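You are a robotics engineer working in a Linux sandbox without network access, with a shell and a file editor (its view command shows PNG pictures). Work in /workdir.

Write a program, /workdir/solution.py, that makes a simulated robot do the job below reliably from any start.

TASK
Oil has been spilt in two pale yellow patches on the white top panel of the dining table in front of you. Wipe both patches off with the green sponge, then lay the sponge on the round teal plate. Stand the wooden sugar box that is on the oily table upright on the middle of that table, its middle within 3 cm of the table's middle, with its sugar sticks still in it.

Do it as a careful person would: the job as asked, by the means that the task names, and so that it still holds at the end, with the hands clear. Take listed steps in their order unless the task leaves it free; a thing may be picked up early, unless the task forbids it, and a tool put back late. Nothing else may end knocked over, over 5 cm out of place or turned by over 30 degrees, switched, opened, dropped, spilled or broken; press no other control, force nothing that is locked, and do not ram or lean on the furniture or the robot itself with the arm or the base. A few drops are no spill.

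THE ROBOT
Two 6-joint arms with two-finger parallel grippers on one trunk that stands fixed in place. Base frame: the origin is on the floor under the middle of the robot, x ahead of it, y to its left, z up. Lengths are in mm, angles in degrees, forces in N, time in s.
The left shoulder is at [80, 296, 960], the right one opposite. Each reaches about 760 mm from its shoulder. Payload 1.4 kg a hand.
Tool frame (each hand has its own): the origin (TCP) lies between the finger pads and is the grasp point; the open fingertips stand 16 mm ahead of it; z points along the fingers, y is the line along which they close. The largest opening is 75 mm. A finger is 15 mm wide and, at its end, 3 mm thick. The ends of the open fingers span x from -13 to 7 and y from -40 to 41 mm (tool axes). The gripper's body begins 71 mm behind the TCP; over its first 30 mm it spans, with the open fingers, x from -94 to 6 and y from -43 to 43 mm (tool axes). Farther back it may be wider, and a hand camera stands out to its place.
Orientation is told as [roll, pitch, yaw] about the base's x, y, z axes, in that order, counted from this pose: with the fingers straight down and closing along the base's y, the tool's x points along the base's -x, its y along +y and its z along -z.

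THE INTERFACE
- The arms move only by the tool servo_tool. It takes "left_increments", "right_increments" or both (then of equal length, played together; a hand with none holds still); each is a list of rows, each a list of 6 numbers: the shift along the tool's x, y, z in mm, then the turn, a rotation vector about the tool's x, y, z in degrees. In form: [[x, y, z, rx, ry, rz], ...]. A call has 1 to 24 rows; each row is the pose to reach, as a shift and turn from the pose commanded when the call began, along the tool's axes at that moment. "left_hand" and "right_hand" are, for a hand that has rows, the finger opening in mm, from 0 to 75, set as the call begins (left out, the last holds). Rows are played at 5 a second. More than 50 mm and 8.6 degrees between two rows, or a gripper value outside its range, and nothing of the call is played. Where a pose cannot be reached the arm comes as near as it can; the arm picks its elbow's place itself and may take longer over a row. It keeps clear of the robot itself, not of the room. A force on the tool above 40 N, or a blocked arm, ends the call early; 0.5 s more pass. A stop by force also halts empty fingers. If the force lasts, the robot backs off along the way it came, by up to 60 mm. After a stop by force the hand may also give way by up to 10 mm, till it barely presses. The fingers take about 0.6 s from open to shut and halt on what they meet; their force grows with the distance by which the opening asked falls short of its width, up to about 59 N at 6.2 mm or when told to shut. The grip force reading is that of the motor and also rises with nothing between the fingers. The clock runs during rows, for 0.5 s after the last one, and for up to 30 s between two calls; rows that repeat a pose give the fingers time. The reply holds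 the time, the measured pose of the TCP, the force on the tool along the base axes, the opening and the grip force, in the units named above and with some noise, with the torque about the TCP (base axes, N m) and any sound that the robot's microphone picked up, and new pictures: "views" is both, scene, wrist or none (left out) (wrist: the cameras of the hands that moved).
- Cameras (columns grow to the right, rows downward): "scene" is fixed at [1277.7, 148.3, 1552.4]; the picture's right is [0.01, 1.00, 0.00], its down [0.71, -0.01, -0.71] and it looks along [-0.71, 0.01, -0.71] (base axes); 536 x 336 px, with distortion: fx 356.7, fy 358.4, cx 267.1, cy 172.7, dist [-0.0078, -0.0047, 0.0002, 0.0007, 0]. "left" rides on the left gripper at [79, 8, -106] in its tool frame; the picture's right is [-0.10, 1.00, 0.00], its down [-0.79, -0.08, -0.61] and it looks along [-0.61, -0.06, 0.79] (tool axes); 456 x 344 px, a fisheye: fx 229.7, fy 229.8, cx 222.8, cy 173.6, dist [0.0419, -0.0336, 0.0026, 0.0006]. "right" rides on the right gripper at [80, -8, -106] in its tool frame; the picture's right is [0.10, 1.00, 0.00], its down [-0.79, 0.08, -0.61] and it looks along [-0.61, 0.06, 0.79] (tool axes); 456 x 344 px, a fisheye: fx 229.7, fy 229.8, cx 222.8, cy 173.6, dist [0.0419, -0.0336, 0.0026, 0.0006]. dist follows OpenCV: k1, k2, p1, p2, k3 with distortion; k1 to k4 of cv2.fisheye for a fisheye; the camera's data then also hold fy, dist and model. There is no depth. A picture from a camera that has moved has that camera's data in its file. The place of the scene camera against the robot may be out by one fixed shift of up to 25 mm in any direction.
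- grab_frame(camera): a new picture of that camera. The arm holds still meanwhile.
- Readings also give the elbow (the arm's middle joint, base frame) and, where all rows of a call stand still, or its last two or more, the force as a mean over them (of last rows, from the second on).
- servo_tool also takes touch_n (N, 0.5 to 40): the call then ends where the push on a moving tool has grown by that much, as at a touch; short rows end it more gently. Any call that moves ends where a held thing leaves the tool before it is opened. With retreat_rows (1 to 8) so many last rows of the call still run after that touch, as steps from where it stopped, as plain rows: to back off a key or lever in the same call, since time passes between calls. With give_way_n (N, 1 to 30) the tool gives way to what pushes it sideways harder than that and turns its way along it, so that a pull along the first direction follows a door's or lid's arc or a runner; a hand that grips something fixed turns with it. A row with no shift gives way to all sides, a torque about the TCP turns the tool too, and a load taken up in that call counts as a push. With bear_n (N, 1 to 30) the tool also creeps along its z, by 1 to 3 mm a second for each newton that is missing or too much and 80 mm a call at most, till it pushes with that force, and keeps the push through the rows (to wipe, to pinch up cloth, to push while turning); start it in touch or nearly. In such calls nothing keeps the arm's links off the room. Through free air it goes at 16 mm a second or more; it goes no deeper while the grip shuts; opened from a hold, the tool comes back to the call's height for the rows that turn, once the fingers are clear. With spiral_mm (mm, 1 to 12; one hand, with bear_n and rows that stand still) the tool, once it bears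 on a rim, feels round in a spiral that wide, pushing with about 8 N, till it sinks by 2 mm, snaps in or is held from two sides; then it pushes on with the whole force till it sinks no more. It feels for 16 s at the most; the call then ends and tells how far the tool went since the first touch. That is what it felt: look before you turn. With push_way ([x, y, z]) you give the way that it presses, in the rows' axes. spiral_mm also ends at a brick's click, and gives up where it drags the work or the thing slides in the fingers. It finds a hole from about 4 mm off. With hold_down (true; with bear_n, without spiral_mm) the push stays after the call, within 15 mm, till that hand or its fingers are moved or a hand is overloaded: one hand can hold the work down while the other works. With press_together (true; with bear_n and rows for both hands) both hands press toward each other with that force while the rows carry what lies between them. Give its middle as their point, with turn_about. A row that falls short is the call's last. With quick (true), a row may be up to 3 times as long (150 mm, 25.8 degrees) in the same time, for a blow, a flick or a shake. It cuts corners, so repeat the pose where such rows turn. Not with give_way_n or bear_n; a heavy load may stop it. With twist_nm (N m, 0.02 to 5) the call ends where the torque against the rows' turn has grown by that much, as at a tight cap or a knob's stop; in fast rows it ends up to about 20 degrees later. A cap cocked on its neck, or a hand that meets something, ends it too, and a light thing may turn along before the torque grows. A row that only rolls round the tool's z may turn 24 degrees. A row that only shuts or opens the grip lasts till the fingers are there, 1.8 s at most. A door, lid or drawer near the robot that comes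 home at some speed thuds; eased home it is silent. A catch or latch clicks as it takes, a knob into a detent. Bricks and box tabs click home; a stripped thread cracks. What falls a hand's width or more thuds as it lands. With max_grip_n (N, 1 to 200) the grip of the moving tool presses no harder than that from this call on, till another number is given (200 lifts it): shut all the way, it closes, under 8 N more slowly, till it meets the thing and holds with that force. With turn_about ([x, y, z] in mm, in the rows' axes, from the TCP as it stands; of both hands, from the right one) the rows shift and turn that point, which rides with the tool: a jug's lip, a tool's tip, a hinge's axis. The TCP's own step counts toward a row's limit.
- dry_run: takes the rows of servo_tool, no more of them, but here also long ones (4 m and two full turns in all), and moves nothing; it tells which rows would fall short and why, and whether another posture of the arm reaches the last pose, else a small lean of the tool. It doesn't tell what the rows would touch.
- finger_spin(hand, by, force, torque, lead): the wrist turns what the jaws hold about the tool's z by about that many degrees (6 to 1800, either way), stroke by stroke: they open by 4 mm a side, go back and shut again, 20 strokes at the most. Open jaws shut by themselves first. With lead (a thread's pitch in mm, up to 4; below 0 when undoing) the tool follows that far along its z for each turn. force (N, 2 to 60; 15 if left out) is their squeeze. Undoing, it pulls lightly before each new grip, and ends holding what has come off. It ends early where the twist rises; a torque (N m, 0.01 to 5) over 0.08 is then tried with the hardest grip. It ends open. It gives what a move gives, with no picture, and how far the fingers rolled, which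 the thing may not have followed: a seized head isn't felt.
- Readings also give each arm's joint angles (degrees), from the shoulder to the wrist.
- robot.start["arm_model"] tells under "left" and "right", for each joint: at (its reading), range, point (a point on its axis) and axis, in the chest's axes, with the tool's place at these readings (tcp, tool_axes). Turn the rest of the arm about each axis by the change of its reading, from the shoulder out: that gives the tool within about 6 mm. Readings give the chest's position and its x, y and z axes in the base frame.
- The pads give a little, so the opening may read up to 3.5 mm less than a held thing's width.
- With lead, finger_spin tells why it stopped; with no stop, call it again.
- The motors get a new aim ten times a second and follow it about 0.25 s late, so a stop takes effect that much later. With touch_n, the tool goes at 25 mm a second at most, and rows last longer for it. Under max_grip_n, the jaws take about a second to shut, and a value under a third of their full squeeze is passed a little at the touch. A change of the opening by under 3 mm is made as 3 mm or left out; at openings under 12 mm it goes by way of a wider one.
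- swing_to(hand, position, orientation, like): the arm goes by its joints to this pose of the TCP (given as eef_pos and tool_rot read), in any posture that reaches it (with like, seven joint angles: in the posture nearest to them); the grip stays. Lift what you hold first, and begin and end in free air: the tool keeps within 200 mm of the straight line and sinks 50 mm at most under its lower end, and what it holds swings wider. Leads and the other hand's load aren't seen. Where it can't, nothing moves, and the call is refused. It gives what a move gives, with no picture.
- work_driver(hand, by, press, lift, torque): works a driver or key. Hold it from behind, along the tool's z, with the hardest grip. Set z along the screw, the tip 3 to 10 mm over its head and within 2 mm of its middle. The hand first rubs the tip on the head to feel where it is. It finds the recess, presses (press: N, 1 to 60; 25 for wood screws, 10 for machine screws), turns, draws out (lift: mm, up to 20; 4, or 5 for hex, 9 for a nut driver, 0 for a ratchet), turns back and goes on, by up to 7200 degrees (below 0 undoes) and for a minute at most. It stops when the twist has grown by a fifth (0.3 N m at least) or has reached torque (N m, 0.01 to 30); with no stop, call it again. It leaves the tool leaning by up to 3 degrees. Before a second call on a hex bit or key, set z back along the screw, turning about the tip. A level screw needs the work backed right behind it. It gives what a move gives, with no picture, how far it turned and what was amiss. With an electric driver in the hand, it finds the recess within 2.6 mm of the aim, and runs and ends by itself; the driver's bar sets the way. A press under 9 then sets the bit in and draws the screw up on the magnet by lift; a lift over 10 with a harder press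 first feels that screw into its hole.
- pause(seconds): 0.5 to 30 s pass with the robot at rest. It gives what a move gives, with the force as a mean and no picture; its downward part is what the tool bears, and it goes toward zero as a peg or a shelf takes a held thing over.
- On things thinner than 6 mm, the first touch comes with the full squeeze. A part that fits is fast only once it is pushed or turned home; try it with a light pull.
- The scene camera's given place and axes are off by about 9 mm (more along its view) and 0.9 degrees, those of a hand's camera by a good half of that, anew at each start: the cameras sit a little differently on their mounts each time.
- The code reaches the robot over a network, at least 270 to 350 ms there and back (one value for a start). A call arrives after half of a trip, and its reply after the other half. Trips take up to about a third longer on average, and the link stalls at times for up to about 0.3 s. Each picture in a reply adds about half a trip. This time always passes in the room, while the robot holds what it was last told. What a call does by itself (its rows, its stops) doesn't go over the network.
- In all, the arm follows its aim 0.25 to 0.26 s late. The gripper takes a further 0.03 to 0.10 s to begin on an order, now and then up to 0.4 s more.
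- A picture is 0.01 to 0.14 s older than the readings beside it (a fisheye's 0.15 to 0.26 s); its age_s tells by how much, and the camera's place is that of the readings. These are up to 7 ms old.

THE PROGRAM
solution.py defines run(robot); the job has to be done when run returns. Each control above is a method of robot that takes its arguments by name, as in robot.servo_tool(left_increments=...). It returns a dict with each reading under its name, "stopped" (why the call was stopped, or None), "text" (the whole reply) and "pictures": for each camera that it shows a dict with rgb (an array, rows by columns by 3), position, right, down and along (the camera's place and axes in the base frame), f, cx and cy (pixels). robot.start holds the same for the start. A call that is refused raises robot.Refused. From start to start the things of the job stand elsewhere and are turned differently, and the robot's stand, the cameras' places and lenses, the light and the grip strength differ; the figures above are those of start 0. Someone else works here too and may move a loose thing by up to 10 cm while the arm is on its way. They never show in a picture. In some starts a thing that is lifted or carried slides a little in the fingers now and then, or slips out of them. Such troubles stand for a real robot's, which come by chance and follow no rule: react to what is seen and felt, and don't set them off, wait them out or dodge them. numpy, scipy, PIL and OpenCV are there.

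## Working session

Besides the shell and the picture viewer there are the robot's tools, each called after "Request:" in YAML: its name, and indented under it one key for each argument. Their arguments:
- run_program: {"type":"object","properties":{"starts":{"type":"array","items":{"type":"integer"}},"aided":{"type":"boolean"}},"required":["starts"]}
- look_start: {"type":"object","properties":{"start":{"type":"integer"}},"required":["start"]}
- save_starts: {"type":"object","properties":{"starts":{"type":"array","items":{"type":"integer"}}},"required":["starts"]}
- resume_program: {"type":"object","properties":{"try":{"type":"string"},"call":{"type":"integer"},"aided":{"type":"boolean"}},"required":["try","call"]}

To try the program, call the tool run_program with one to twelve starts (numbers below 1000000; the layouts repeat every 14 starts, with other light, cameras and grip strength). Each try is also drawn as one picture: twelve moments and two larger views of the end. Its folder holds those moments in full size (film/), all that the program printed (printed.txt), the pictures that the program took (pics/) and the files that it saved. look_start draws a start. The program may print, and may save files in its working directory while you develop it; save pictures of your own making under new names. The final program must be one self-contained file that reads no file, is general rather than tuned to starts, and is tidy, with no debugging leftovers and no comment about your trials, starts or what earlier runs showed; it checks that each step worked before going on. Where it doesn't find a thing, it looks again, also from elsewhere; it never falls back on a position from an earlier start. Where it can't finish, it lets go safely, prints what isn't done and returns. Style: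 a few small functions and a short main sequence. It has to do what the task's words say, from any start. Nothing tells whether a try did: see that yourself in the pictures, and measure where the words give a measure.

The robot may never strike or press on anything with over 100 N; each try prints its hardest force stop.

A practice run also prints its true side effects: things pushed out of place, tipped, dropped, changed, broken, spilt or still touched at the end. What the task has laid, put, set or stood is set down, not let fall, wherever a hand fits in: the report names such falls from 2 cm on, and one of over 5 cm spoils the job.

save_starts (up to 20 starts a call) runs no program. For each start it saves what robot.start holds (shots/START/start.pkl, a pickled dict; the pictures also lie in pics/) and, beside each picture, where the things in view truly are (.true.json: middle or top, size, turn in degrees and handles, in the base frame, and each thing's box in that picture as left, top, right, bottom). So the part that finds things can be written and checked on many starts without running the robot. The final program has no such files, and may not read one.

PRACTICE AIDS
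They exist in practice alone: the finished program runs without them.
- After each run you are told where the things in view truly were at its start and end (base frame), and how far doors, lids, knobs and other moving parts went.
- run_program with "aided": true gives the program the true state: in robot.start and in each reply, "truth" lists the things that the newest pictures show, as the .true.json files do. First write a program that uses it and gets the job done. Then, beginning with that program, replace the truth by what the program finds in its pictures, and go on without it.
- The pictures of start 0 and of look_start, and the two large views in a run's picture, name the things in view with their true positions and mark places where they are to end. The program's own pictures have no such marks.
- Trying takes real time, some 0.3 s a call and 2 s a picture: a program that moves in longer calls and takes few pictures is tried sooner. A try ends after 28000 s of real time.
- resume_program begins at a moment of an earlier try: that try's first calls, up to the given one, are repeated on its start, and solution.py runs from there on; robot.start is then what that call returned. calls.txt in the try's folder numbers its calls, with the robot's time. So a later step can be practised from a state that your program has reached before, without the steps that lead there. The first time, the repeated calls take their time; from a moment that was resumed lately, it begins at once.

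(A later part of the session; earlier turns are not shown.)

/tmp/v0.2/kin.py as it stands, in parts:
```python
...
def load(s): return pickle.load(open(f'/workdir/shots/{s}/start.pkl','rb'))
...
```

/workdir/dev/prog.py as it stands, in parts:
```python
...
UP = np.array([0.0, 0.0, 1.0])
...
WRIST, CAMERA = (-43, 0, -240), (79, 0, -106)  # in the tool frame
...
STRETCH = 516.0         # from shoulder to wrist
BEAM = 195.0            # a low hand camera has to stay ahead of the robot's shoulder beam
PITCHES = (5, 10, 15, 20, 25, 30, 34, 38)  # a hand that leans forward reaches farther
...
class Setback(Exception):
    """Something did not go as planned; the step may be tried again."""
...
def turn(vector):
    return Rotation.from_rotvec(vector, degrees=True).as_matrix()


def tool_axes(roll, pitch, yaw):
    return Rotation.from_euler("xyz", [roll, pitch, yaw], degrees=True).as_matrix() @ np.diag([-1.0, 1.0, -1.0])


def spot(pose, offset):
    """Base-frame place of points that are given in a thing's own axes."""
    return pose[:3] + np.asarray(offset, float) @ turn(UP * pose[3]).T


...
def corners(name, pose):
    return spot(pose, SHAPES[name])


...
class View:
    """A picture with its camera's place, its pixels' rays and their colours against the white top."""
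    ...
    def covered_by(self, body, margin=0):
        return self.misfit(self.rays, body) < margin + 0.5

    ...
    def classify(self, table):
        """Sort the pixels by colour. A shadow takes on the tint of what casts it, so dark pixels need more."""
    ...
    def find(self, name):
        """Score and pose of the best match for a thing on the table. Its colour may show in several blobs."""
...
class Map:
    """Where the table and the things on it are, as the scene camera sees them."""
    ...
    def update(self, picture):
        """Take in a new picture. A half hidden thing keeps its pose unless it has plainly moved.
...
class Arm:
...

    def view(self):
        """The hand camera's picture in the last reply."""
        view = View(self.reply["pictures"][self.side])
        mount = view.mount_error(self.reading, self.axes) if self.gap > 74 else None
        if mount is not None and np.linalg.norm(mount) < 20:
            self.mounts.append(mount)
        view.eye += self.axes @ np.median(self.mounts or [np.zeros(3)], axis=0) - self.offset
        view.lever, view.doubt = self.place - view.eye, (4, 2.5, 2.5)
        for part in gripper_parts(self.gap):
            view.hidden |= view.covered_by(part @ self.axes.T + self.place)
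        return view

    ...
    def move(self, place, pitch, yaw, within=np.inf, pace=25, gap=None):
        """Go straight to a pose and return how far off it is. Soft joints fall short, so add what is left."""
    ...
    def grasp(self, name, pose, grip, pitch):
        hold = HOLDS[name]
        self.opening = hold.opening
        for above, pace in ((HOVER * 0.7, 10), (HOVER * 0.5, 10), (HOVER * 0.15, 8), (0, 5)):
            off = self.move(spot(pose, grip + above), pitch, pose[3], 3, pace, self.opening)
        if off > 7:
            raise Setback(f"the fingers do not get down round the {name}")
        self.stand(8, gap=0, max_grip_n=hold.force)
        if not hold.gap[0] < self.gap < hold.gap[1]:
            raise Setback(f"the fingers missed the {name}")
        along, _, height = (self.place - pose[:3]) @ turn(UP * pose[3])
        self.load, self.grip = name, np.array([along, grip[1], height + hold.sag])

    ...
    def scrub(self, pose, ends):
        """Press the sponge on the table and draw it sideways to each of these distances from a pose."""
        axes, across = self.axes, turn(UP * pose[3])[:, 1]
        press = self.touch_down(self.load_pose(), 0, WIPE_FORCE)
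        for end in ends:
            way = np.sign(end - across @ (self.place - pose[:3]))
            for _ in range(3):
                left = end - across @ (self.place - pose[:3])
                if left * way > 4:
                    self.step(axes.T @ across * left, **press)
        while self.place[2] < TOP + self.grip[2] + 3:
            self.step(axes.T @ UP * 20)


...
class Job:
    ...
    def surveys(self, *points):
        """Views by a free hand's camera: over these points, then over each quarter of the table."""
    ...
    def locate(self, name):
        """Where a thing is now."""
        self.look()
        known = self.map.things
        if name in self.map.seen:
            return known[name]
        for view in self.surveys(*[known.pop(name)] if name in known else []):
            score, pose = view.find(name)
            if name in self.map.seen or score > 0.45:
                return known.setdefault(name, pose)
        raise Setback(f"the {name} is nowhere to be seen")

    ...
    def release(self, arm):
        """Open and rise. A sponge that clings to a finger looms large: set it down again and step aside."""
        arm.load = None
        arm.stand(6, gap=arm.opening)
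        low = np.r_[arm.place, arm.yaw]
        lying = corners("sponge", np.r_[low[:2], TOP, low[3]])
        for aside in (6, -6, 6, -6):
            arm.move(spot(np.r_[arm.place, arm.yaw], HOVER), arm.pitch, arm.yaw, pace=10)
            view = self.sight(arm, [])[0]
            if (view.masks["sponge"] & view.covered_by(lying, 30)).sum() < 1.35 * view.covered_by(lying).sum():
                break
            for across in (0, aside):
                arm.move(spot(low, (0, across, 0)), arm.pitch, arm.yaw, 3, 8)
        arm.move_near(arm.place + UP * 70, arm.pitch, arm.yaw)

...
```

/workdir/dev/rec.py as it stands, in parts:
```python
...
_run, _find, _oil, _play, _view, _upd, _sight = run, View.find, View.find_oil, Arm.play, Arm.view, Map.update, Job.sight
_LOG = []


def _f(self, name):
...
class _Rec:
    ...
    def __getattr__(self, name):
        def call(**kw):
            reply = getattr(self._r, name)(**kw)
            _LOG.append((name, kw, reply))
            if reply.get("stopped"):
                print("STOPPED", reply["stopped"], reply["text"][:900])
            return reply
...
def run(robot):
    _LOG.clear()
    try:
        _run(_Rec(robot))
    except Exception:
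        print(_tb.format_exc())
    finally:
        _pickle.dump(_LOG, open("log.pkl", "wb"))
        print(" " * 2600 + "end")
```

```bash
cd /workdir; grep -v '^  [0-9]' runs/034_start151/printed.txt | cut -c1-150 | grep -v mount | head -150; grep -h "loom\|clip" runs/034*/printed.txt | awk '/loom/{printf "%s ",$2}' ; echo; for s in 140 151 218 292 224 209; do grep -h "clip" runs/034_start$s/printed.txt | awk '{printf "%s%s ",substr($2,1,1),$NF}'; echo; done
```

```text
## oil_gone
    [1] scene  sponge [385 -82  11] 0.92 plate [394 255  -4] 0.90 box [662 164   1] 0.79 table [650.1  33.9  -0.1] WASHED
## locate box
    [2] scene  sponge [385 -82  11] 0.92 plate [393 255  -5] 0.90 box [662 164   1] 0.78 table [650.1  33.9  -0.1] WASHED
    [5] scene  sponge [385 -82  11] 0.92 plate [394 256  -5] 0.89 box [662 164   1] 0.79 table [650.1  33.9  -0.1] WASHED
    [5] wrist sponge [392.5 -79.9 752.5   9.2] score 0.98
    [5] wrist plate [386.4 259.9 750.3  -4.1] score 0.36
    offset right [7.8 2.5 2.5] clip 0.0
    [6] wrist box [690.8 196.1 749.9  11.5] score 0.19
    [8] scene  sponge [385 -82  11] 0.92 plate [393 255  -4] 0.90 box [662 164   1] 0.80 table [650.1  33.9  -0.1] WASHED
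    [8] wrist sponge [397.1 -76.5 751.1   2.6] score 0.96
    [8] wrist plate [397.3 251.5 754.9   0.5] score 0.97
    offset left [8.2 1.1 3. ] clip 0.0
    [9] wrist box [663.8 162.4 748.9  -1.6] score 0.90
## locate -> [662.34521743 164.4743444  750.           1.00359769]
    [11] scene  sponge [385 -82  11] 0.92 plate [393 255  -4] 0.90 box [662 164   1] 0.76 table [650.1  33.9  -0.1] WASHED
    [11] wrist sponge [384.6 -81.2 751.6   9.6] score 0.97
    [11] wrist plate [379.1 269.6 750.   -3.3] score 0.39
    [11] wrist box [686.  197.  749.8   9.9] score 0.20
    offset right [7.5 3.6 4. ] clip 0.0
    oil wrist [array([492., -20.]), array([649., -59.])]
## oil_gone -> False
## wipe_oil
## locate sponge
    [13] scene  sponge [385 -82  11] 0.92 plate [394 256  -4] 0.89 box [662 165   1] 0.78 table [650.1  33.9  -0.1] WASHED
## locate -> [384.67946236 -82.36630071 750.          10.98935531]
    [15] scene  sponge [385 -82  11] 0.92 plate [394 256  -3] 0.89 box [662 164   1] 0.79 table [650.1  33.9  -0.1] WASHED
    [15] wrist sponge [381.1 -71.2 752.5   8.9] score 0.97
    offset right [ 3.6 14.8  6.6] clip 0.0
    [17] scene  sponge [385 -82  11] 0.92 plate [394 256  -4] 0.89 box [662 165   1] 0.81 table [650.1  33.9  -0.1] WASHED
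    [17] wrist sponge [382.3 -80.  753.7   8.1] score 0.94
    offset right [ 1.  17.2 10.2] clip 0.13
    [23] scene  sponge [390 -79   9] 0.85 plate [393 256  -4] 0.89 box [662 164   2] 0.74 table [650.1  33.9  -0.1] WASHED
## wipe
    [45] scene  sponge [629 -49  22] 0.82 plate [398 259  -3] 0.75 box [663 166   2] 0.70 table [650.1  33.9  -0.1] WASHED
## wipe
## oil_gone
    [70] scene  sponge [ 479 -147   19] 0.82 plate [395 257  -3] 0.86 box [663 166   1] 0.87 table [650.1  33.9  -0.1] WASHED
    [70] wrist plate [404.6 249.  748.7  -1.3] score 0.87
    [70] wrist box [661.8 153.5 749.4   0.2] score 0.96
    offset left [12.6 -9.2  2.1] clip 0.0
    oil wrist []
## oil_gone -> True
## sponge_laid
## sponge_laid -> False
## lay_sponge
## locate plate
    [72] scene  sponge [ 478 -147   21] 0.82 plate [394 256  -4] 0.88 box [663 166   1] 0.79 table [650.1  33.9  -0.1] WASHED
## locate -> [393.66050392 255.60896465 750.          -4.2511174 ]
## pass_sponge
## put_down
## release
    [80] scene  sponge [431 -29  -2] 0.95 plate [395 257  -3] 0.87 box [662 165   1] 0.75 table [650.1  33.9  -0.1] WASHED
    offset right [ 1.  17.2 10.2] clip 0.12
    loom 0.68
## sponge_laid
## locate plate
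    [83] scene  sponge [431 -29  -2] 0.94 plate [394 256  -4] 0.88 box [662 164   2] 0.82 table [650.1  33.9  -0.1] WASHED
## locate -> [393.86179609 255.58422963 750.          -4.0440138 ]
## locate sponge
    [84] scene  sponge [431 -29  -1] 0.94 plate [394 256  -4] 0.88 box [662 165   0] 0.82 table [650.1  33.9  -0.1] WASHED
## locate -> [431.24301033 -29.34936301 750.          -0.92186096]
## sponge_laid -> False
## lay_sponge
## locate plate
    [85] scene  sponge [431 -29  -1] 0.95 plate [394 256  -4] 0.88 box [662 165   1] 0.79 table [650.1  33.9  -0.1] WASHED
## locate -> [394.34307911 255.66657367 750.          -3.71802662]
## locate sponge
    [86] scene  sponge [431 -29  -2] 0.95 plate [394 255  -5] 0.89 box [662 165   1] 0.79 table [650.1  33.9  -0.1] WASHED
## locate -> [431.3519545  -29.45958937 750.          -1.65963285]
    [88] scene  sponge [431 -29  -2] 0.94 plate [394 256  -3] 0.87 box [662 164   1] 0.81 table [650.1  33.9  -0.1] WASHED
    [88] wrist sponge [416.5 -28.2 754.2  -2.1] score 0.97
    offset left [-2.3 -8.   6.3] clip 0.0
    [90] scene  sponge [431 -29  -1] 0.95 plate [394 256  -4] 0.87 box [661 163   3] 0.76 table [650.1  33.9  -0.1] WASHED
    [90] wrist sponge [431.5 -29.4 754.3  -3. ] score 0.95
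    offset left [-2.  -8.1 10.6] clip 0.01
    [103] scene  sponge [350 261  -4] 0.84 plate [393 256  -4] 0.90 box [665 165   0] 0.91 table [650.1  33.9  -0.1] WASHED
## put_down
## release
    [108] scene  sponge [383 247  -4] 0.93 plate [393 255  -4] 0.91 box [662 165   1] 0.72 table [650.1  33.9  -0.1] WASHED
    offset left [-2.  -8.1 10.6] clip 0.0
    loom 0.93
## sponge_laid
## locate plate
    [111] scene  sponge [383 247  -5] 0.92 plate [393 256  -4] 0.90 box [662 164   1] 0.79 table [650.1  33.9  -0.1] WASHED
## locate -> [393.05731127 255.55768109 750.          -4.26778246]
## locate sponge
    [112] scene  sponge [382 247  -6] 0.94 plate [392 255  -4] 0.90 box [662 164   1] 0.80 table [650.1  33.9  -0.1] WASHED
## locate -> [382.47326665 246.80952192 750.          -5.92012556]
## sponge_laid -> True
## box_centred
## locate box
    [113] scene  sponge [383 247  -5] 0.92 plate [393 255  -4] 0.89 box [662 165   1] 0.80 table [650.1  33.9  -0.1] WASHED
## locate -> [665.21989827 164.53148598 750.           0.40733618]
## box_centred -> False
## centre_box
    [115] scene  sponge [383 247  -5] 0.92 plate [394 255  -3] 0.90 box [662 164   1] 0.82 table [650.1  33.9  -0.1] WASHED
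    [115] wrist box [675.4 169.4 746.4   0.3] score 0.92
    offset left [ 8.2 -3.2  7. ] clip 0.0
    [118] scene  sponge [377 246  -8] 0.64 plate [399 254  -3] 0.82 box [661 164   1] 0.76 table [650.1  33.9  -0.1] WASHED
    [118] wrist box [680.  166.5 750.5  -1.4] score 0.84
    offset left [23.  -1.3  7.4] clip 0.09
Setback: the fingers do not get down round the box
## let_go
## release
    [131] scene  sponge [382 247  -5] 0.88 plate [397 256   2] 0.67 box [662 165   1] 0.76 table [650.1  33.9  -0.1] WASHED
    offset left [23.  -1.3  7.4] clip 0.0
    loom 0.0
## box_centred
## locate box
    [134] scene  sponge [382 247  -6] 0.94 plate [394 256  -4] 0.89 box [662 164   1] 0.80 table [650.1  33.9  -0.1] WASHED
## locate -> [665.21989827 164.53148598 750.           0.27526282]
## box_centred -> False
## centre_box
    [136] scene  sponge [382 247  -6] 0.94 plate [393 256  -5] 0.92 box [661 165   2] 0.82 table [650.1  33.9  -0.1] WASHED
    [136] wrist box [648.8 166.2 746.   -0.9] score 0.94
    offset left [6.6 0.3 3.4] clip 0.0
    [140] scene  sponge [379 246  -8] 0.67 plate [398 254  -2] 0.81 box [662 165   1] 0.80 table [650.1  33.9  -0.1] WASHED
    [140] wrist box [681.1 161.5 751.9  -2.5] score 0.85
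    offset left [22.5 -2.7  5.3] clip 0.0
## put_down
## release
    [160] scene  sponge [382 248  -4] 0.93 plate [415 208   4] 0.28 box [647  31   0] 0.73 table [650.1  33.9  -0.1] WASHED
    offset left [22.5 -2.7  5.3] clip 0.08
    loom 0.0
## box_centred
## locate box
    [163] scene  sponge [383 247  -5] 0.93 plate [397 255  -2] 0.89 box [646  31   0] 0.87 table [650.1  33.9  -0.1] WASHED
## locate -> [645.99035449  31.49236449 750.          -0.46388601]
## box_centred -> True
## sponge_laid
## locate plate
    [164] scene  sponge [382 247  -6] 0.94 plate [397 255  -4] 0.88 box [647  31  -1] 0.84 table [650.1  33.9  -0.1] WASHED
## locate -> [396.76520088 255.24413831 750.          -4.09752948]
## locate sponge
    [165] scene  sponge [383 247  -6] 0.95 plate [395 255  -3] 0.88 box [647  31  -1] 0.87 table [650.1  33.9  -0.1] WASHED
## locate -> [382.66620514 246.86186712 750.          -6.08068672]
## sponge_laid -> True
## let_go
                                                                                                                                                      
0.88 0.95 0.0 0.68 0.93 0.0 0.0 0.88 0.94 0.0 0.89 0.0 0.86 0.82 0.81 0.84 0.81 0.8 0.94 0.0 0.92 0.0 
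r0.0 r0.05 l0.0 r0.0 l0.0 l0.0 l0.0 l0.0 l0.0 l0.0 
r0.0 l0.0 r0.0 r0.0 r0.13 l0.0 r0.12 l0.0 l0.01 l0.0 l0.0 l0.09 l0.0 l0.0 l0.0 l0.08 
r0.0 r0.0 r0.0 l0.0 r0.02 l0.0 l0.01 l0.08 
r0.29 r0.45 l0.02 r0.28 l0.0 l0.0 l0.0 
r0.0 r0.0 r0.0 r0.06 r0.0 r0.0 r0.0 r0.0 r0.0 r0.0 r0.09 r0.0 r0.02 r0.04 r0.0 r0.0 r0.01 r0.0 r0.0 r0.01 l0.01 l0.04 l0.06 l0.0 l0.0 l0.02 l0.18 
r0.03 r0.15 l0.08 r0.29 l0.17 l0.37 l0.03 l0.1 l0.5 l0.46 
```

```bash
cd /workdir; awk '/^  11[4-9] |^  12[0-9] |^  13[5-9] |^  14[0-9] |^  15[0-9] /' runs/034_start151/printed.txt | cut -c1-260; cd dev; python - <<'EOF'
from geo import *
import prog,json
from PIL import Image
def pic(path):
    d=json.load(open(path+'.json')); d['rgb']=np.array(Image.open(path+'.png').convert('RGB')); return d
for f in ('021_start151/pics/187_right','025_start151/pics/194_right','025_start151/pics/201_right','026_start151/pics/187_right'):
    v=prog.View(pic('../runs/'+f)); v.eye-=np.array([1,14,10.]); v.classify(np.array([655.,40,750,0]))
    lying=prog.corners('sponge',np.r_[427.3-1,-13.8-14,750,0])
    print(f,(v.masks['sponge']&v.covered_by(lying,30)).sum()/v.covered_by(lying).sum())
EOF
```

```text
  114 t223.8 l n11 [525.9 197.9 903.4] [0.1, -10.3, -13.9] F[-12.0, 3.3, -3.5] gap 75.0 0.1N 75  
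  115 t224.8 l n1 [528.5 196.9 908.3] [0.1, -11.1, -13.9] F[-6.9, 1.7, -1.5] gap 75.0 0.1N  {'views': 'both'} 
  116 t228.1 l n6 [611.8 216.5 848.1] [0.6, -36.3, -0.3] F[5.7, -1.5, 0.8] gap 75.0 0.0N   
  117 t229.2 l n1 [615.1 216.6 860.7] [0.3, -37.9, -0.1] F[6.5, -1.4, -0.5] gap 75.0 0.0N   
  118 t230.2 l n1 [615.  216.7 860.5] [0.3, -37.9, 0.0] F[5.4, -1.6, -0.2] gap 75.0 0.1N  {'views': 'both'} 
  119 t233.2 l n3 [622.6 218.5 853. ] [-0.5, -39.4, -0.7] F[-12.4, 1.8, 0.2] gap 57.3 0.0N 38  
  120 t234.4 l n2 [623.3 218.9 841.5] [0.0, -38.2, -1.3] F[-1.9, 1.1, 0.5] gap 39.3 0.1N 38  
  121 t235.8 l n2 [625.2 219.  824.7] [0.1, -37.5, -1.3] F[-13.3, 2.7, 1.3] gap 39.3 0.0N 38  
  122 t237.3 l n3 [634.2 217.  807.2] [-0.2, -38.3, -1.6] F[-8.4, 1.4, 0.7] gap 39.3 0.1N 38  
  123 t238.4 l n1 [633.8 217.2 803.3] [-0.1, -38.0, -1.4] F[-4.2, 0.4, 1.5] gap 39.3 0.1N 38  
  124 t239.9 l n3 [635.  217.3 790.4] [0.0, -37.6, -1.5] F[-8.0, 1.7, 0.4] gap 39.3 0.2N 38  
  125 t240.9 l n1 [640.  218.1 794.6] [-0.2, -38.4, -1.3] F[-6.1, -0.6, 0.1] gap 39.3 0.0N 38  
  126 t242.1 l n1 [637.3 218.3 788.9] [-0.1, -37.9, -1.3] F[8.8, -1.5, -1.4] gap 39.3 0.0N 38  
  127 t243.1 l n1 [635.2 217.7 786.8] [0.2, -37.6, -1.6] F[2.4, -0.7, -1.2] gap 39.3 0.0N 38  
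  128 t244.4 l n2 [633.6 218.7 786.4] [0.5, -37.2, -1.5] F[3.0, 0.2, -2.2] gap 39.3 0.0N 38  
  129 t246.4 l n6 [633.6 218.7 786.5] [0.5, -37.2, -1.5] F[3.6, -0.5, -2.0] gap 39.3 0.2N 38  
  135 t260.0 l n11 [503.5 201.1 902.3] [-0.2, -10.3, -12.4] F[-12.1, 2.4, -3.9] gap 75.0 0.0N 75  
  136 t261.1 l n1 [503.1 201.  902.3] [-0.2, -10.2, -12.4] F[-6.2, 1.1, -1.9] gap 75.0 0.0N  {'views': 'both'} 
  137 t264.4 l n6 [616.1 216.  854.9] [0.6, -37.2, -1.7] F[6.2, -1.3, 0.5] gap 75.0 0.0N   
  138 t265.5 l n1 [613.1 218.1 854.8] [0.2, -37.4, -1.0] F[6.6, -1.1, -0.6] gap 75.0 0.1N   
  139 t266.6 l n1 [614.2 218.7 859.5] [0.2, -37.7, -0.9] F[-2.4, -0.5, -2.8] gap 75.0 0.0N   
  140 t267.7 l n1 [614.3 218.7 859.8] [0.2, -37.7, -0.9] F[-0.7, -0.7, -2.2] gap 75.0 0.1N  {'views': 'both'} 
  141 t271.2 l n4 [628.5 218.7 856.1] [-0.4, -40.0, -1.8] F[-10.7, 1.9, -1.0] gap 51.0 0.0N 38  
  142 t272.5 l n2 [624.9 219.3 844.7] [0.0, -38.5, -2.5] F[-11.3, 1.5, 0.4] gap 39.0 0.0N 38  
  143 t273.5 l n1 [624.3 219.7 841.9] [0.0, -38.2, -2.4] F[-1.4, 0.2, 0.7] gap 39.0 0.0N 38  
  144 t274.8 l n2 [623.8 219.2 823.9] [0.1, -37.2, -2.5] F[-6.3, -0.1, 0.8] gap 39.0 0.0N 38  
  145 t275.9 l n1 [627.6 218.9 826. ] [0.0, -37.9, -2.5] F[-2.7, 0.6, 0.4] gap 39.0 0.1N 38  
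  146 t277.4 l n3 [631.8 218.5 802.4] [0.1, -37.4, -2.5] F[-7.9, 1.4, 0.8] gap 39.0 0.1N 38  
  147 t279.0 l n3 [637.8 217.3 792.7] [0.0, -38.1, -2.4] F[-7.7, 1.2, 0.5] gap 39.0 0.0N 38  
  148 t281.8 l n8 [642.1 215.6 795.1] [-0.9, -39.2, -1.7] F[0.4, -0.5, 1.2] gap 5.6 58.8N 0 {'max_grip_n': 200} 
  149 t283.1 l n2 [637.  217.9 801.1] [0.3, -36.4, -2.9] F[-10.0, 0.8, -0.5] gap 5.5 59.0N   
  150 t284.4 l n2 [639.3 218.  802.6] [0.8, -36.9, -3.0] F[-3.3, 0.2, -1.9] gap 5.5 59.0N   
  151 t285.4 l n1 [640.6 216.7 803.8] [0.6, -37.2, -2.8] F[5.2, -0.9, -0.9] gap 5.5 59.2N   
  152 t286.6 l n1 [641.3 215.4 803. ] [0.4, -37.7, -2.7] F[-3.6, 0.5, -1.3] gap 5.5 59.4N   
  153 t287.6 l n1 [641.4 215.  806.5] [0.1, -37.9, -2.7] F[-3.6, 0.3, -1.8] gap 5.5 58.6N   
  154 t290.3 l n9 [628.2  88.4 824.9] [-0.5, -39.1, -0.5] F[-15.4, 6.4, -1.8] gap 5.6 59.2N   
  155 t291.5 l n2 [625.3  86.8 812.7] [-0.2, -38.4, 0.5] F[-14.3, 6.9, -1.0] gap 5.6 59.2N   
  156 t293.0 l n3 [623.3  84.2 801.4] [-0.9, -38.8, 0.9] F[12.1, -4.7, 0.0] gap 5.6 59.1N   
  157 t295.9 l n10 [625.1  80.9 798.3] [-2.1, -39.3, 1.2] F[5.8, -1.3, 4.6] gap 5.6 59.0N  {'bear_n': 1.5} 
  158 t298.3 l n6 [624.5  82.  794.9] [-1.5, -39.6, 1.2] F[2.1, -1.2, 1.1] gap 37.6 0.1N 38  
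  159 t300.8 l n8 [602.9  82.6 846.2] [0.9, -36.9, -0.8] F[0.0, 0.6, -2.8] gap 37.6 0.2N   
021_start151/pics/187_right 1.457271762208068
025_start151/pics/194_right 1.5008985879332477
025_start151/pics/201_right 0.9362349517131896
026_start151/pics/187_right 1.457271762208068
```

```bash
cd /workdir/dev; python - <<'EOF'
s=open('prog.py').read()
def rep(a,b):
    global s
    assert s.count(a)==1,a
    s=s.replace(a,b)
rep("< 1.35 * view","< 1.2 * view")
rep("BEAM = 195.0 ","BEAM = 197.0 ")
rep('''            off = self.move(spot(pose, grip + above), pitch, pose[3], 3, pace, self.opening)
        if off > 7:
            raise Setback(f"the fingers do not get down round the {name}")
''','''            camera = spot(pose, grip + above) + self.offset + tool_axes(0, -pitch, pose[3]) @ CAMERA
            ahead = (max(0, BEAM - camera[0]), 0, 0)
            self.move(spot(pose, grip + above + ahead), pitch, pose[3], 3, pace, self.opening)
        along, across, height = self.place_on(pose) - grip
        if abs(along) > 20 or abs(across) > 7 or height > 7:
            raise Setback(f"the fingers do not get down round the {name}")
''')
rep('''        along, _, height = (self.place - pose[:3]) @ turn(UP * pose[3])
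''','''        along, _, height = self.place_on(pose)
''')
rep('''    def view(self):
        """The hand camera's picture in the last reply."""''','''    def place_on(self, pose):
        """The TCP's place in the axes of a thing."""
        return (self.place - pose[:3]) @ turn(UP * pose[3])

    def view(self):
        """The hand camera's picture in the last reply."""''')
rep('''        axes, across = self.axes, turn(UP * pose[3])[:, 1]
''','''        axes, across = self.axes, turn(UP * pose[3])[:, 1]
''')
rep("way = np.sign(end - across @ (self.place - pose[:3]))","way = np.sign(end - self.place_on(pose)[1])")
rep("left = end - across @ (self.place - pose[:3])","left = end - self.place_on(pose)[1]")
rep('''        """Where a thing is now."""
''','''        """Where a thing is now. If the scene camera misses it, the hands' cameras seek it and then look closer."""
''')
rep('''            score, pose = view.find(name)
            if name in self.map.seen or score > 0.45:''','''            score, pose = view.find(name)
            if name not in self.map.seen and score > 0.15:
                score, pose = next(self.surveys(pose)).find(name)
            if name in self.map.seen or score > 0.45:''')
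open('prog.py','w').write(s)
r=open('rec.py').read()
r=r.replace('''            _LOG.append((name, kw, reply))
''','''            if _LEVEL and "scene" in reply.get("pictures", {}):
                P = reply["pictures"]["scene"]
                if not hasattr(_Rec, "g"):
                    m = Map(P); m.update(P)
                    _Rec.g = _LEVEL / np.median(P["rgb"][m.view.top][:, 1])
                P["rgb"] = np.clip(P["rgb"] * _Rec.g, 0, 255).astype(np.uint8)
            _LOG.append((name, kw, reply))
''').replace('_LOG = []\n','_LOG = []\n_LEVEL = 0\n')
r=r.replace('''print(" " * 2600 + "end")''','''print(" " * 2600 + "end")''')
open('rec.py','w').write(r)
EOF
cd ..; (cat dev/prog.py dev/rec.py; echo '_LEVEL = 285') > solution.py; python -c "import runpy; runpy.run_path('solution.py')"
```

```text
(no output)
```

Request:
run_program:
  starts: [224,216,217,213,208,236,221,202]
  aided: true

```text
start 224: the program ran to its end; ended at 317 s after 177 calls; force stops 0; side effects: none; picture: runs/036_start224/film.png
truly, at the start (base frame, mm): sponge middle [334.0, -64.0, 766.0]; teal plate middle [377.0, 308.0, 758.0], turned 15.0 degrees; wooden sugar box middle [615.0, 223.0, 777.0], turned 0.0 degrees; first dining table top [605.0, 90.0, 750.0], turned 0.0 degrees; sugar stick middle [615.0, 198.0, 759.0], turned 0.0 degrees; sugar stick middle [615.0, 223.0, 759.0], turned 0.0 degrees; sugar stick middle [615.0, 248.0, 759.0], turned 0.0 degrees
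truly, at the end (base frame, mm): sponge middle [370.0, 294.0, 772.0]; teal plate middle [377.0, 308.0, 758.0], turned 15.0 degrees; wooden sugar box middle [602.0, 96.0, 777.0], turned -1.0 degrees; first dining table top [605.0, 90.0, 750.0], turned 0.0 degrees
                                                                                                                                                                                                                                                                                                                                                                                                                                                                                                                                                                                                                                                                                                                                                                                                                                                                                                                                                                                                                                                                                                                                                                                                                                                                                                                                                                                                                                                                                                                                                                                                                                                                                                                                                                                                                                                                                                                                                                                                                                                                                                                                                                                                                      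                                                                                                                                                                                                                                                                                                                                                                          end

start 216: the program ran to its end; ended at 456 s after 218 calls; force stops 0; side effects: none; picture: runs/036_start216/film.png
truly, at the start (base frame, mm): sponge middle [400.0, -200.0, 766.0]; teal plate middle [313.0, 165.0, 758.0], turned 66.0 degrees; wooden sugar box middle [537.0, 142.0, 777.0], turned 0.0 degrees; first dining table top [555.0, -10.0, 750.0], turned 0.0 degrees; sugar stick middle [537.0, 117.0, 759.0], turned 0.0 degrees; sugar stick middle [537.0, 142.0, 759.0], turned 0.0 degrees; sugar stick middle [537.0, 167.0, 759.0], turned 0.0 degrees
truly, at the end (base frame, mm): sponge middle [277.0, 169.0, 775.0]; teal plate middle [313.0, 165.0, 758.0], turned 66.0 degrees; wooden sugar box middle [583.0, -27.0, 777.0], turned -6.0 degrees; first dining table top [555.0, -10.0, 750.0], turned 0.0 degrees
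                                                                                                                                                                                                                                                                                                                                                                                                                                                                                                                                                                                                                                                                                                                                                                                                                                                                                                                                                                                                                                                                                                                                                                                                                                                                                                                                                                                                                                                                                                                                                                                                                                                                                                                                                                                                                                                                                                                                                                                                                                                                                                                                                                                                                                                                                                                                                                                                                                                                                                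                                                                                                end

start 217: the program ran to its end; ended at 301 s after 160 calls; force stops 0; side effects: none; picture: runs/036_start217/film.png
truly, at the start (base frame, mm): sponge middle [400.0, -150.0, 766.0]; teal plate middle [358.0, 162.0, 758.0], turned 86.0 degrees; wooden sugar box middle [659.0, 166.0, 777.0], turned 0.0 degrees; first dining table top [555.0, 40.0, 750.0], turned 0.0 degrees; sugar stick middle [659.0, 191.0, 759.0], turned 0.0 degrees; sugar stick middle [659.0, 166.0, 759.0], turned 0.0 degrees; sugar stick middle [659.0, 141.0, 759.0], turned 0.0 degrees
truly, at the end (base frame, mm): sponge middle [362.0, 152.0, 772.0]; teal plate middle [358.0, 162.0, 758.0], turned 86.0 degrees; wooden sugar box middle [559.0, 30.0, 777.0], turned -1.0 degrees; first dining table top [555.0, 40.0, 750.0], turned 0.0 degrees
                                                                                                                                                                                                                                                                                                                                                                                                                                                                                                                                                                                                                                                                                                                                                                                                                                                                                                                                                                                                                                                                                                                                                                                                                                                                                                                                                                                                                                                                                            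                                                                                                                                                                                                                                                                                                                                                                                                                                                                                                                                                                                                                                                                                                                                                                                                                                                                                                                                                                                                                                                                                                    end

start 213: the program ran to its end; ended at 341 s after 178 calls; force stops 0; side effects: none; picture: runs/036_start213/film.png
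truly, at the start (base frame, mm): sponge middle [500.0, -150.0, 766.0]; teal plate middle [406.0, 141.0, 758.0], turned -93.0 degrees; wooden sugar box middle [679.0, 273.0, 777.0], turned 0.0 degrees; first dining table top [655.0, 40.0, 750.0], turned 0.0 degrees; sugar stick middle [679.0, 248.0, 759.0], turned 0.0 degrees; sugar stick middle [679.0, 273.0, 759.0], turned 0.0 degrees; sugar stick middle [679.0, 298.0, 759.0], turned 0.0 degrees
truly, at the end (base frame, mm): sponge middle [407.0, 178.0, 776.0]; teal plate middle [406.0, 141.0, 758.0], turned -94.0 degrees; wooden sugar box middle [667.0, 29.0, 777.0], turned 1.0 degrees; first dining table top [655.0, 40.0, 750.0], turned 0.0 degrees
                                                                                                                                                                                                                                                                                                                                                                                                                                                                                                                                                                                                                                                                                                                                                                                                                                                                                                                                                                                                                                                                                                                                                                                                                                                                                                                                                                                                                                                                                                                                                                                                                                                                                                                                              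                                                                                                                                                                                                                                                                                                                                                                                                                                                                                                                                                                                                                                                                                                                                                                                                                                                  end

start 208: the program ran to its end; ended at 504 s after 251 calls; force stops 0; side effects: none; picture: runs/036_start208/film.png
truly, at the start (base frame, mm): sponge middle [450.0, -150.0, 766.0]; teal plate middle [398.0, 176.0, 758.0], turned 92.0 degrees; wooden sugar box middle [640.0, 180.0, 777.0], turned 0.0 degrees; first dining table top [605.0, 40.0, 750.0], turned 0.0 degrees
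truly, at the end (base frame, mm): sponge middle [385.0, 176.0, 772.0]; teal plate middle [398.0, 176.0, 758.0], turned 92.0 degrees; wooden sugar box middle [614.0, 62.0, 777.0], turned 1.0 degrees; first dining table top [605.0, 40.0, 750.0], turned 0.0 degrees
                                                                                                                                                                                                                                                                                                                                                                                                                                                                                                                                                                                                                                                                                                                                                                                                                                                                                                                                                                                                                                                                                                                                                                                                                                                                                                                                                                                                                                                                                                                                                                                                                                                                                                                                                                                                                                                                                                                                                                                                                                                                                                                                                                                                                       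                                                                                                                                                                                                                                                                                                                                                                         end

start 236: the program ran to its end; ended at 584 s after 302 calls; force stops 0; side effects: none; picture: runs/036_start236/film.png
truly, at the start (base frame, mm): sponge middle [450.0, -150.0, 766.0]; teal plate middle [398.0, 176.0, 758.0], turned 92.0 degrees; wooden sugar box middle [640.0, 180.0, 777.0], turned 0.0 degrees; first dining table top [605.0, 40.0, 750.0], turned 0.0 degrees; sugar stick middle [640.0, 180.0, 759.0], turned 0.0 degrees; sugar stick middle [640.0, 155.0, 759.0], turned 0.0 degrees; sugar stick middle [640.0, 205.0, 759.0], turned 0.0 degrees
truly, at the end (base frame, mm): sponge middle [370.0, 189.0, 772.0]; teal plate middle [377.0, 189.0, 758.0], turned 86.0 degrees; wooden sugar box middle [609.0, 47.0, 777.0], turned 1.0 degrees; first dining table top [605.0, 40.0, 750.0], turned 0.0 degrees
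                                                                                                                                                                                                                                                                                                                                                                                                                                                                                                                                                                                                                                                                                                                                                                                                                                                                                                                                                                                                                                                                                                                                                                                                                                                                                                                                                                                                                                                                                                                                                                                                                                                                                                                                                                                                                                                                                                                                                                                                                                                                                                                                                                                                                                                                                                                                                                                                                                                                                                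                                                                                                end

start 221: the program ran to its end; ended at 293 s after 156 calls; force stops 0; side effects: none; picture: runs/036_start221/film.png
truly, at the start (base frame, mm): sponge middle [388.0, -77.0, 766.0]; teal plate middle [395.0, 261.0, 758.0], turned -14.0 degrees; wooden sugar box middle [674.0, 167.0, 777.0], turned 0.0 degrees; first dining table top [655.0, 40.0, 750.0], turned 0.0 degrees; sugar stick middle [674.0, 167.0, 759.0], turned 0.0 degrees; sugar stick middle [674.0, 192.0, 759.0], turned 0.0 degrees; sugar stick middle [674.0, 142.0, 759.0], turned 0.0 degrees
truly, at the end (base frame, mm): sponge middle [383.0, 251.0, 773.0]; teal plate middle [395.0, 261.0, 758.0], turned -14.0 degrees; wooden sugar box middle [677.0, 38.0, 777.0], turned 2.0 degrees; first dining table top [655.0, 40.0, 750.0], turned 0.0 degrees
                                                                                                                                                                                                                                                                                                                                                                                                                                                                                                                                                                                                                                                                                                                                                                                                                                                                                                                                                                                                                                                                                                                                                                                                                                                                                                                                                                                                                                                                                            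                                                                                                                                                                                                                                                                                                                                                                                                                                                                                                                                                                                                                                                                                                                                                                                                                                                                                                                                                                                                                                                                                                    end

start 202: the program ran to its end; ended at 287 s after 141 calls; force stops 0; side effects: none; picture: runs/036_start202/film.png
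truly, at the start (base frame, mm): sponge middle [400.0, -200.0, 766.0]; teal plate middle [313.0, 165.0, 758.0], turned 66.0 degrees; wooden sugar box middle [537.0, 142.0, 777.0], turned 0.0 degrees; first dining table top [555.0, -10.0, 750.0], turned 0.0 degrees; sugar stick middle [537.0, 142.0, 759.0], turned 0.0 degrees; sugar stick middle [537.0, 167.0, 759.0], turned 0.0 degrees; sugar stick middle [537.0, 117.0, 759.0], turned 0.0 degrees
truly, at the end (base frame, mm): sponge middle [310.0, 134.0, 775.0]; teal plate middle [313.0, 165.0, 758.0], turned 66.0 degrees; wooden sugar box middle [557.0, -2.0, 777.0], turned -7.0 degrees; first dining table top [555.0, -10.0, 750.0], turned 0.0 degrees
                                                                                                                                                                                                                                                                                                                                                                                                                                                                                                                                                                                                                                                                                                                                                                                                                                                                                                                                                                                                                                                                                                                                                                                                                                                                                                                                                                                                                                                                                                                                                                                                                                                                                                                                             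                                                                                                                                                                                                                                                                                                                                                                                                                                                                                                                                                                                                                                                                                                                                                                                                                                                   end
```

```bash
cd /workdir; grep -h "Setback\|Not done\|STOPPED" runs/036*/printed.txt | cut -c1-150 | sort | uniq -c; cat dev/jumps.py | head -40; grep -v '^  [0-9]' runs/036_start236/printed.txt | grep -v "mount\|scene" | cut -c1-120 | sed -n 40,150p
```

```text
      1 STOPPED stopped in row 1 (left hand): the held thing left the tool; the commanded pose is now the measured one clock: 255.4
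      3 Setback: the fingers missed the sponge
      5 Setback: the sponge slipped out of the fingers
from rv import *
import sys
for run in sys.argv[1:]:
    run=run.rstrip('/').split('/')[-1]; L=log(run); last={}; out=[]; rel={}
    for i,(n,k,r) in enumerate(L):
        if 'left_eef_pos' not in r or not r.get('truth'): continue
        for t in r['truth']:
            nm=t['name']
            if nm not in ('sponge','teal plate','wooden sugar box','espresso cup'): continue
            c=np.array(t['centre']); held=None
            for s in ('left','right'):
                d=c-r[s+'_eef_pos']
                if r[s+'_finger_gap']<(60 if nm=='sponge' else 15) and np.linalg.norm(d)<(45 if nm=='sponge' else 100) and nm in('sponge','wooden sugar box'): held=(s,d)
            if held:
                if nm in rel and abs(held[1][2]-rel[nm])>7 and 'bear_n' not in k: out.append(f"{i}:slide {nm[-6:]} {held[1][2]-rel[nm]:.0f} z{c[2]:.0f} gap{r[held[0]+'_finger_gap']}"); rel[nm]=held[1][2]
                rel.setdefault(nm,held[1][2]-(3 if nm=='sponge' else 0))
            else:
                if nm in last and np.linalg.norm(c-last[nm])>(12 if nm in rel else 3): out.append(f"{i}:MOVED {nm[-6:]}{last[nm].astype(int).tolist()}>{c.astype(int).tolist()}")
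                rel.pop(nm,None)
            last[nm]=c
    print(run,*out)
    [78] wrist plate [354.1 182.1 755.4   3. ] score 0.98
## locate -> [354.07986109 182.05523761 755.38976229   3.01753224]
## put_down
## release
    offset right [ 0.1 17.5  1.5] clip 0.01
    loom 0.89
## sponge_laid
## locate plate
    [93] wrist box [636.9 164.7 750.4  -1.8] score 0.96
    [93] wrist sponge [325.3 207.1 756.3  56.6] score 0.95
    offset left [37.9 -6.2  6. ] clip 0.0
    [94] wrist plate [362.2 173.7 754.2   2.4] score 0.76
    [96] wrist box [643.3 157.  750.3  -2.6] score 0.96
    [96] wrist sponge [332.  200.1 755.2  56.7] score 0.95
    offset left [36.9 -6.4  8.8] clip 0.0
    [97] wrist plate [364.1 173.6 753.4   0.6] score 0.76
## locate -> [364.11690403 173.64606234 753.41735752   0.63395853]
## locate sponge
## locate -> [338.09160296 194.7373777  750.          58.76464976]
## sponge_laid -> True
## box_centred
## locate box
## locate -> [637.4594044  163.35393235 750.           1.65683656]
## box_centred -> False
## centre_box
    [101] wrist box [609.8 173.5 750.   -1.5] score 0.96
    offset left [9.1 3.7 8.8] clip 0.0
    [104] wrist box [641.6 170.5 752.   -2.3] score 0.88
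    offset left [13.1 10.8 10.8] clip 0.12
## put_down
## release
    offset left [13.1 10.8 10.8] clip 0.3
    loom 0.0
## box_centred
## locate box
## locate -> [608.61172809  28.57743858 750.           1.98253437]
## box_centred -> True
## sponge_laid
## locate plate
    [131] wrist sponge [357.7 182.6 754.1  56.8] score 0.96
    [131] wrist box [617.    8.5 750.5  -1.9] score 0.95
    offset left [27.3 -5.6 13.1] clip 0.0
    [132] wrist plate [373.1 169.9 752.3   1.6] score 0.77
    [134] wrist sponge [343.  199.3 753.6  57.1] score 0.96
    [134] wrist box [597.8  28.6 750.7  -2.3] score 0.96
    offset left [24.4 -3.6 15.3] clip 0.0
    [135] wrist plate [377.3 166.8 751.3   7.7] score 0.95
## locate -> [377.28651375 166.8455229  751.25948324   7.72664873]
## locate sponge
## locate -> [338.80798546 193.40699502 750.          67.46601191]
## sponge_laid -> False
## lay_sponge
## locate plate
    [139] wrist sponge [345.6 197.6 753.2  56.5] score 0.97
    [139] wrist box [604.4  24.4 750.2  -2.6] score 0.96
    offset left [26.  -4.9 17. ] clip 0.0
    [140] wrist plate [374.7 167.9 750.9   4.5] score 0.79
    [142] wrist sponge [344.1 198.  753.   56.8] score 0.97
    [142] wrist box [599.2  27.1 750.3  -2.1] score 0.96
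    offset left [24.7 -4.4 18.6] clip 0.0
    [143] wrist plate [377.5 166.3 750.5   3.7] score 0.93
## locate -> [377.52083882 166.29615785 750.48363129   3.66109008]
## locate sponge
## locate -> [340.09363916 193.74135108 750.          56.69540941]
    [146] wrist sponge [340.1 201.3 752.4  56.4] score 0.96
    offset left [26.7  2.2 21. ] clip 0.0
    [148] wrist sponge [336.6 191.3 750.4  57. ] score 0.95
    offset left [25.2 -1.3 21.4] clip 0.03
Setback: the sponge slipped out of the fingers
## let_go
## release
    offset left [25.2 -1.3 21.4] clip 0.02
    loom 0.97
## sponge_laid
## locate plate
    [164] wrist sponge [341.2 196.5 751.9  53.5] score 0.95
    [164] wrist box [599.2  22.7 749.9  -2.2] score 0.95
    offset left [24.5 -4.8 22.3] clip 0.0
    [165] wrist plate [376.8 168.  748.7   5.8] score 0.76
    [167] wrist sponge [345.6 204.  751.5  52.4] score 0.95
    [167] wrist box [600.9  27.5 749.9  -2.4] score 0.94
    offset left [26.8 -2.1 23. ] clip 0.0
    [168] wrist plate [375.3 163.8 748.6   2.3] score 0.75
## locate -> [375.29486145 163.81562024 748.57619785   2.34204881]
## locate sponge
## locate -> [335.82521807 196.12853523 750.          56.20604332]
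## sponge_laid -> False
## lay_sponge
## locate plate
    [172] wrist sponge [342.7 200.6 751.3  52.8] score 0.95
    [172] wrist box [599.6  23.1 749.7  -2. ] score 0.94
    offset left [27.  -3.3 23.5] clip 0.0
    [173] wrist plate [374.6 165.7 748.3   2.2] score 0.76
    [175] wrist sponge [342.2 201.6 751.2  52.5] score 0.95
    [175] wrist box [596.6  26.9 749.7  -2.1] score 0.94
    offset left [25.2 -2.1 23.9] clip 0.0
    [176] wrist plate [376.2 163.5 747.9   6.9] score 0.77
## locate -> [376.195182   163.45479029 747.85288361   6.85713541]
## locate sponge
## locate -> [336.01218052 196.01517616 750.          56.54791154]
    [179] wrist sponge [335.4 200.6 751.3  52.9] score 0.95
    offset left [24.8  2.4 25.2] clip 0.0
    [181] wrist sponge [335.1 191.3 748.   53.2] score 0.96
    offset left [24.3 -2.5 23.2] clip 0.04
Setback: the fingers missed the sponge
## let_go
## release
    offset left [24.3 -2.5 23.2] clip 0.02
    loom 0.64
## sponge_laid
## locate plate
```

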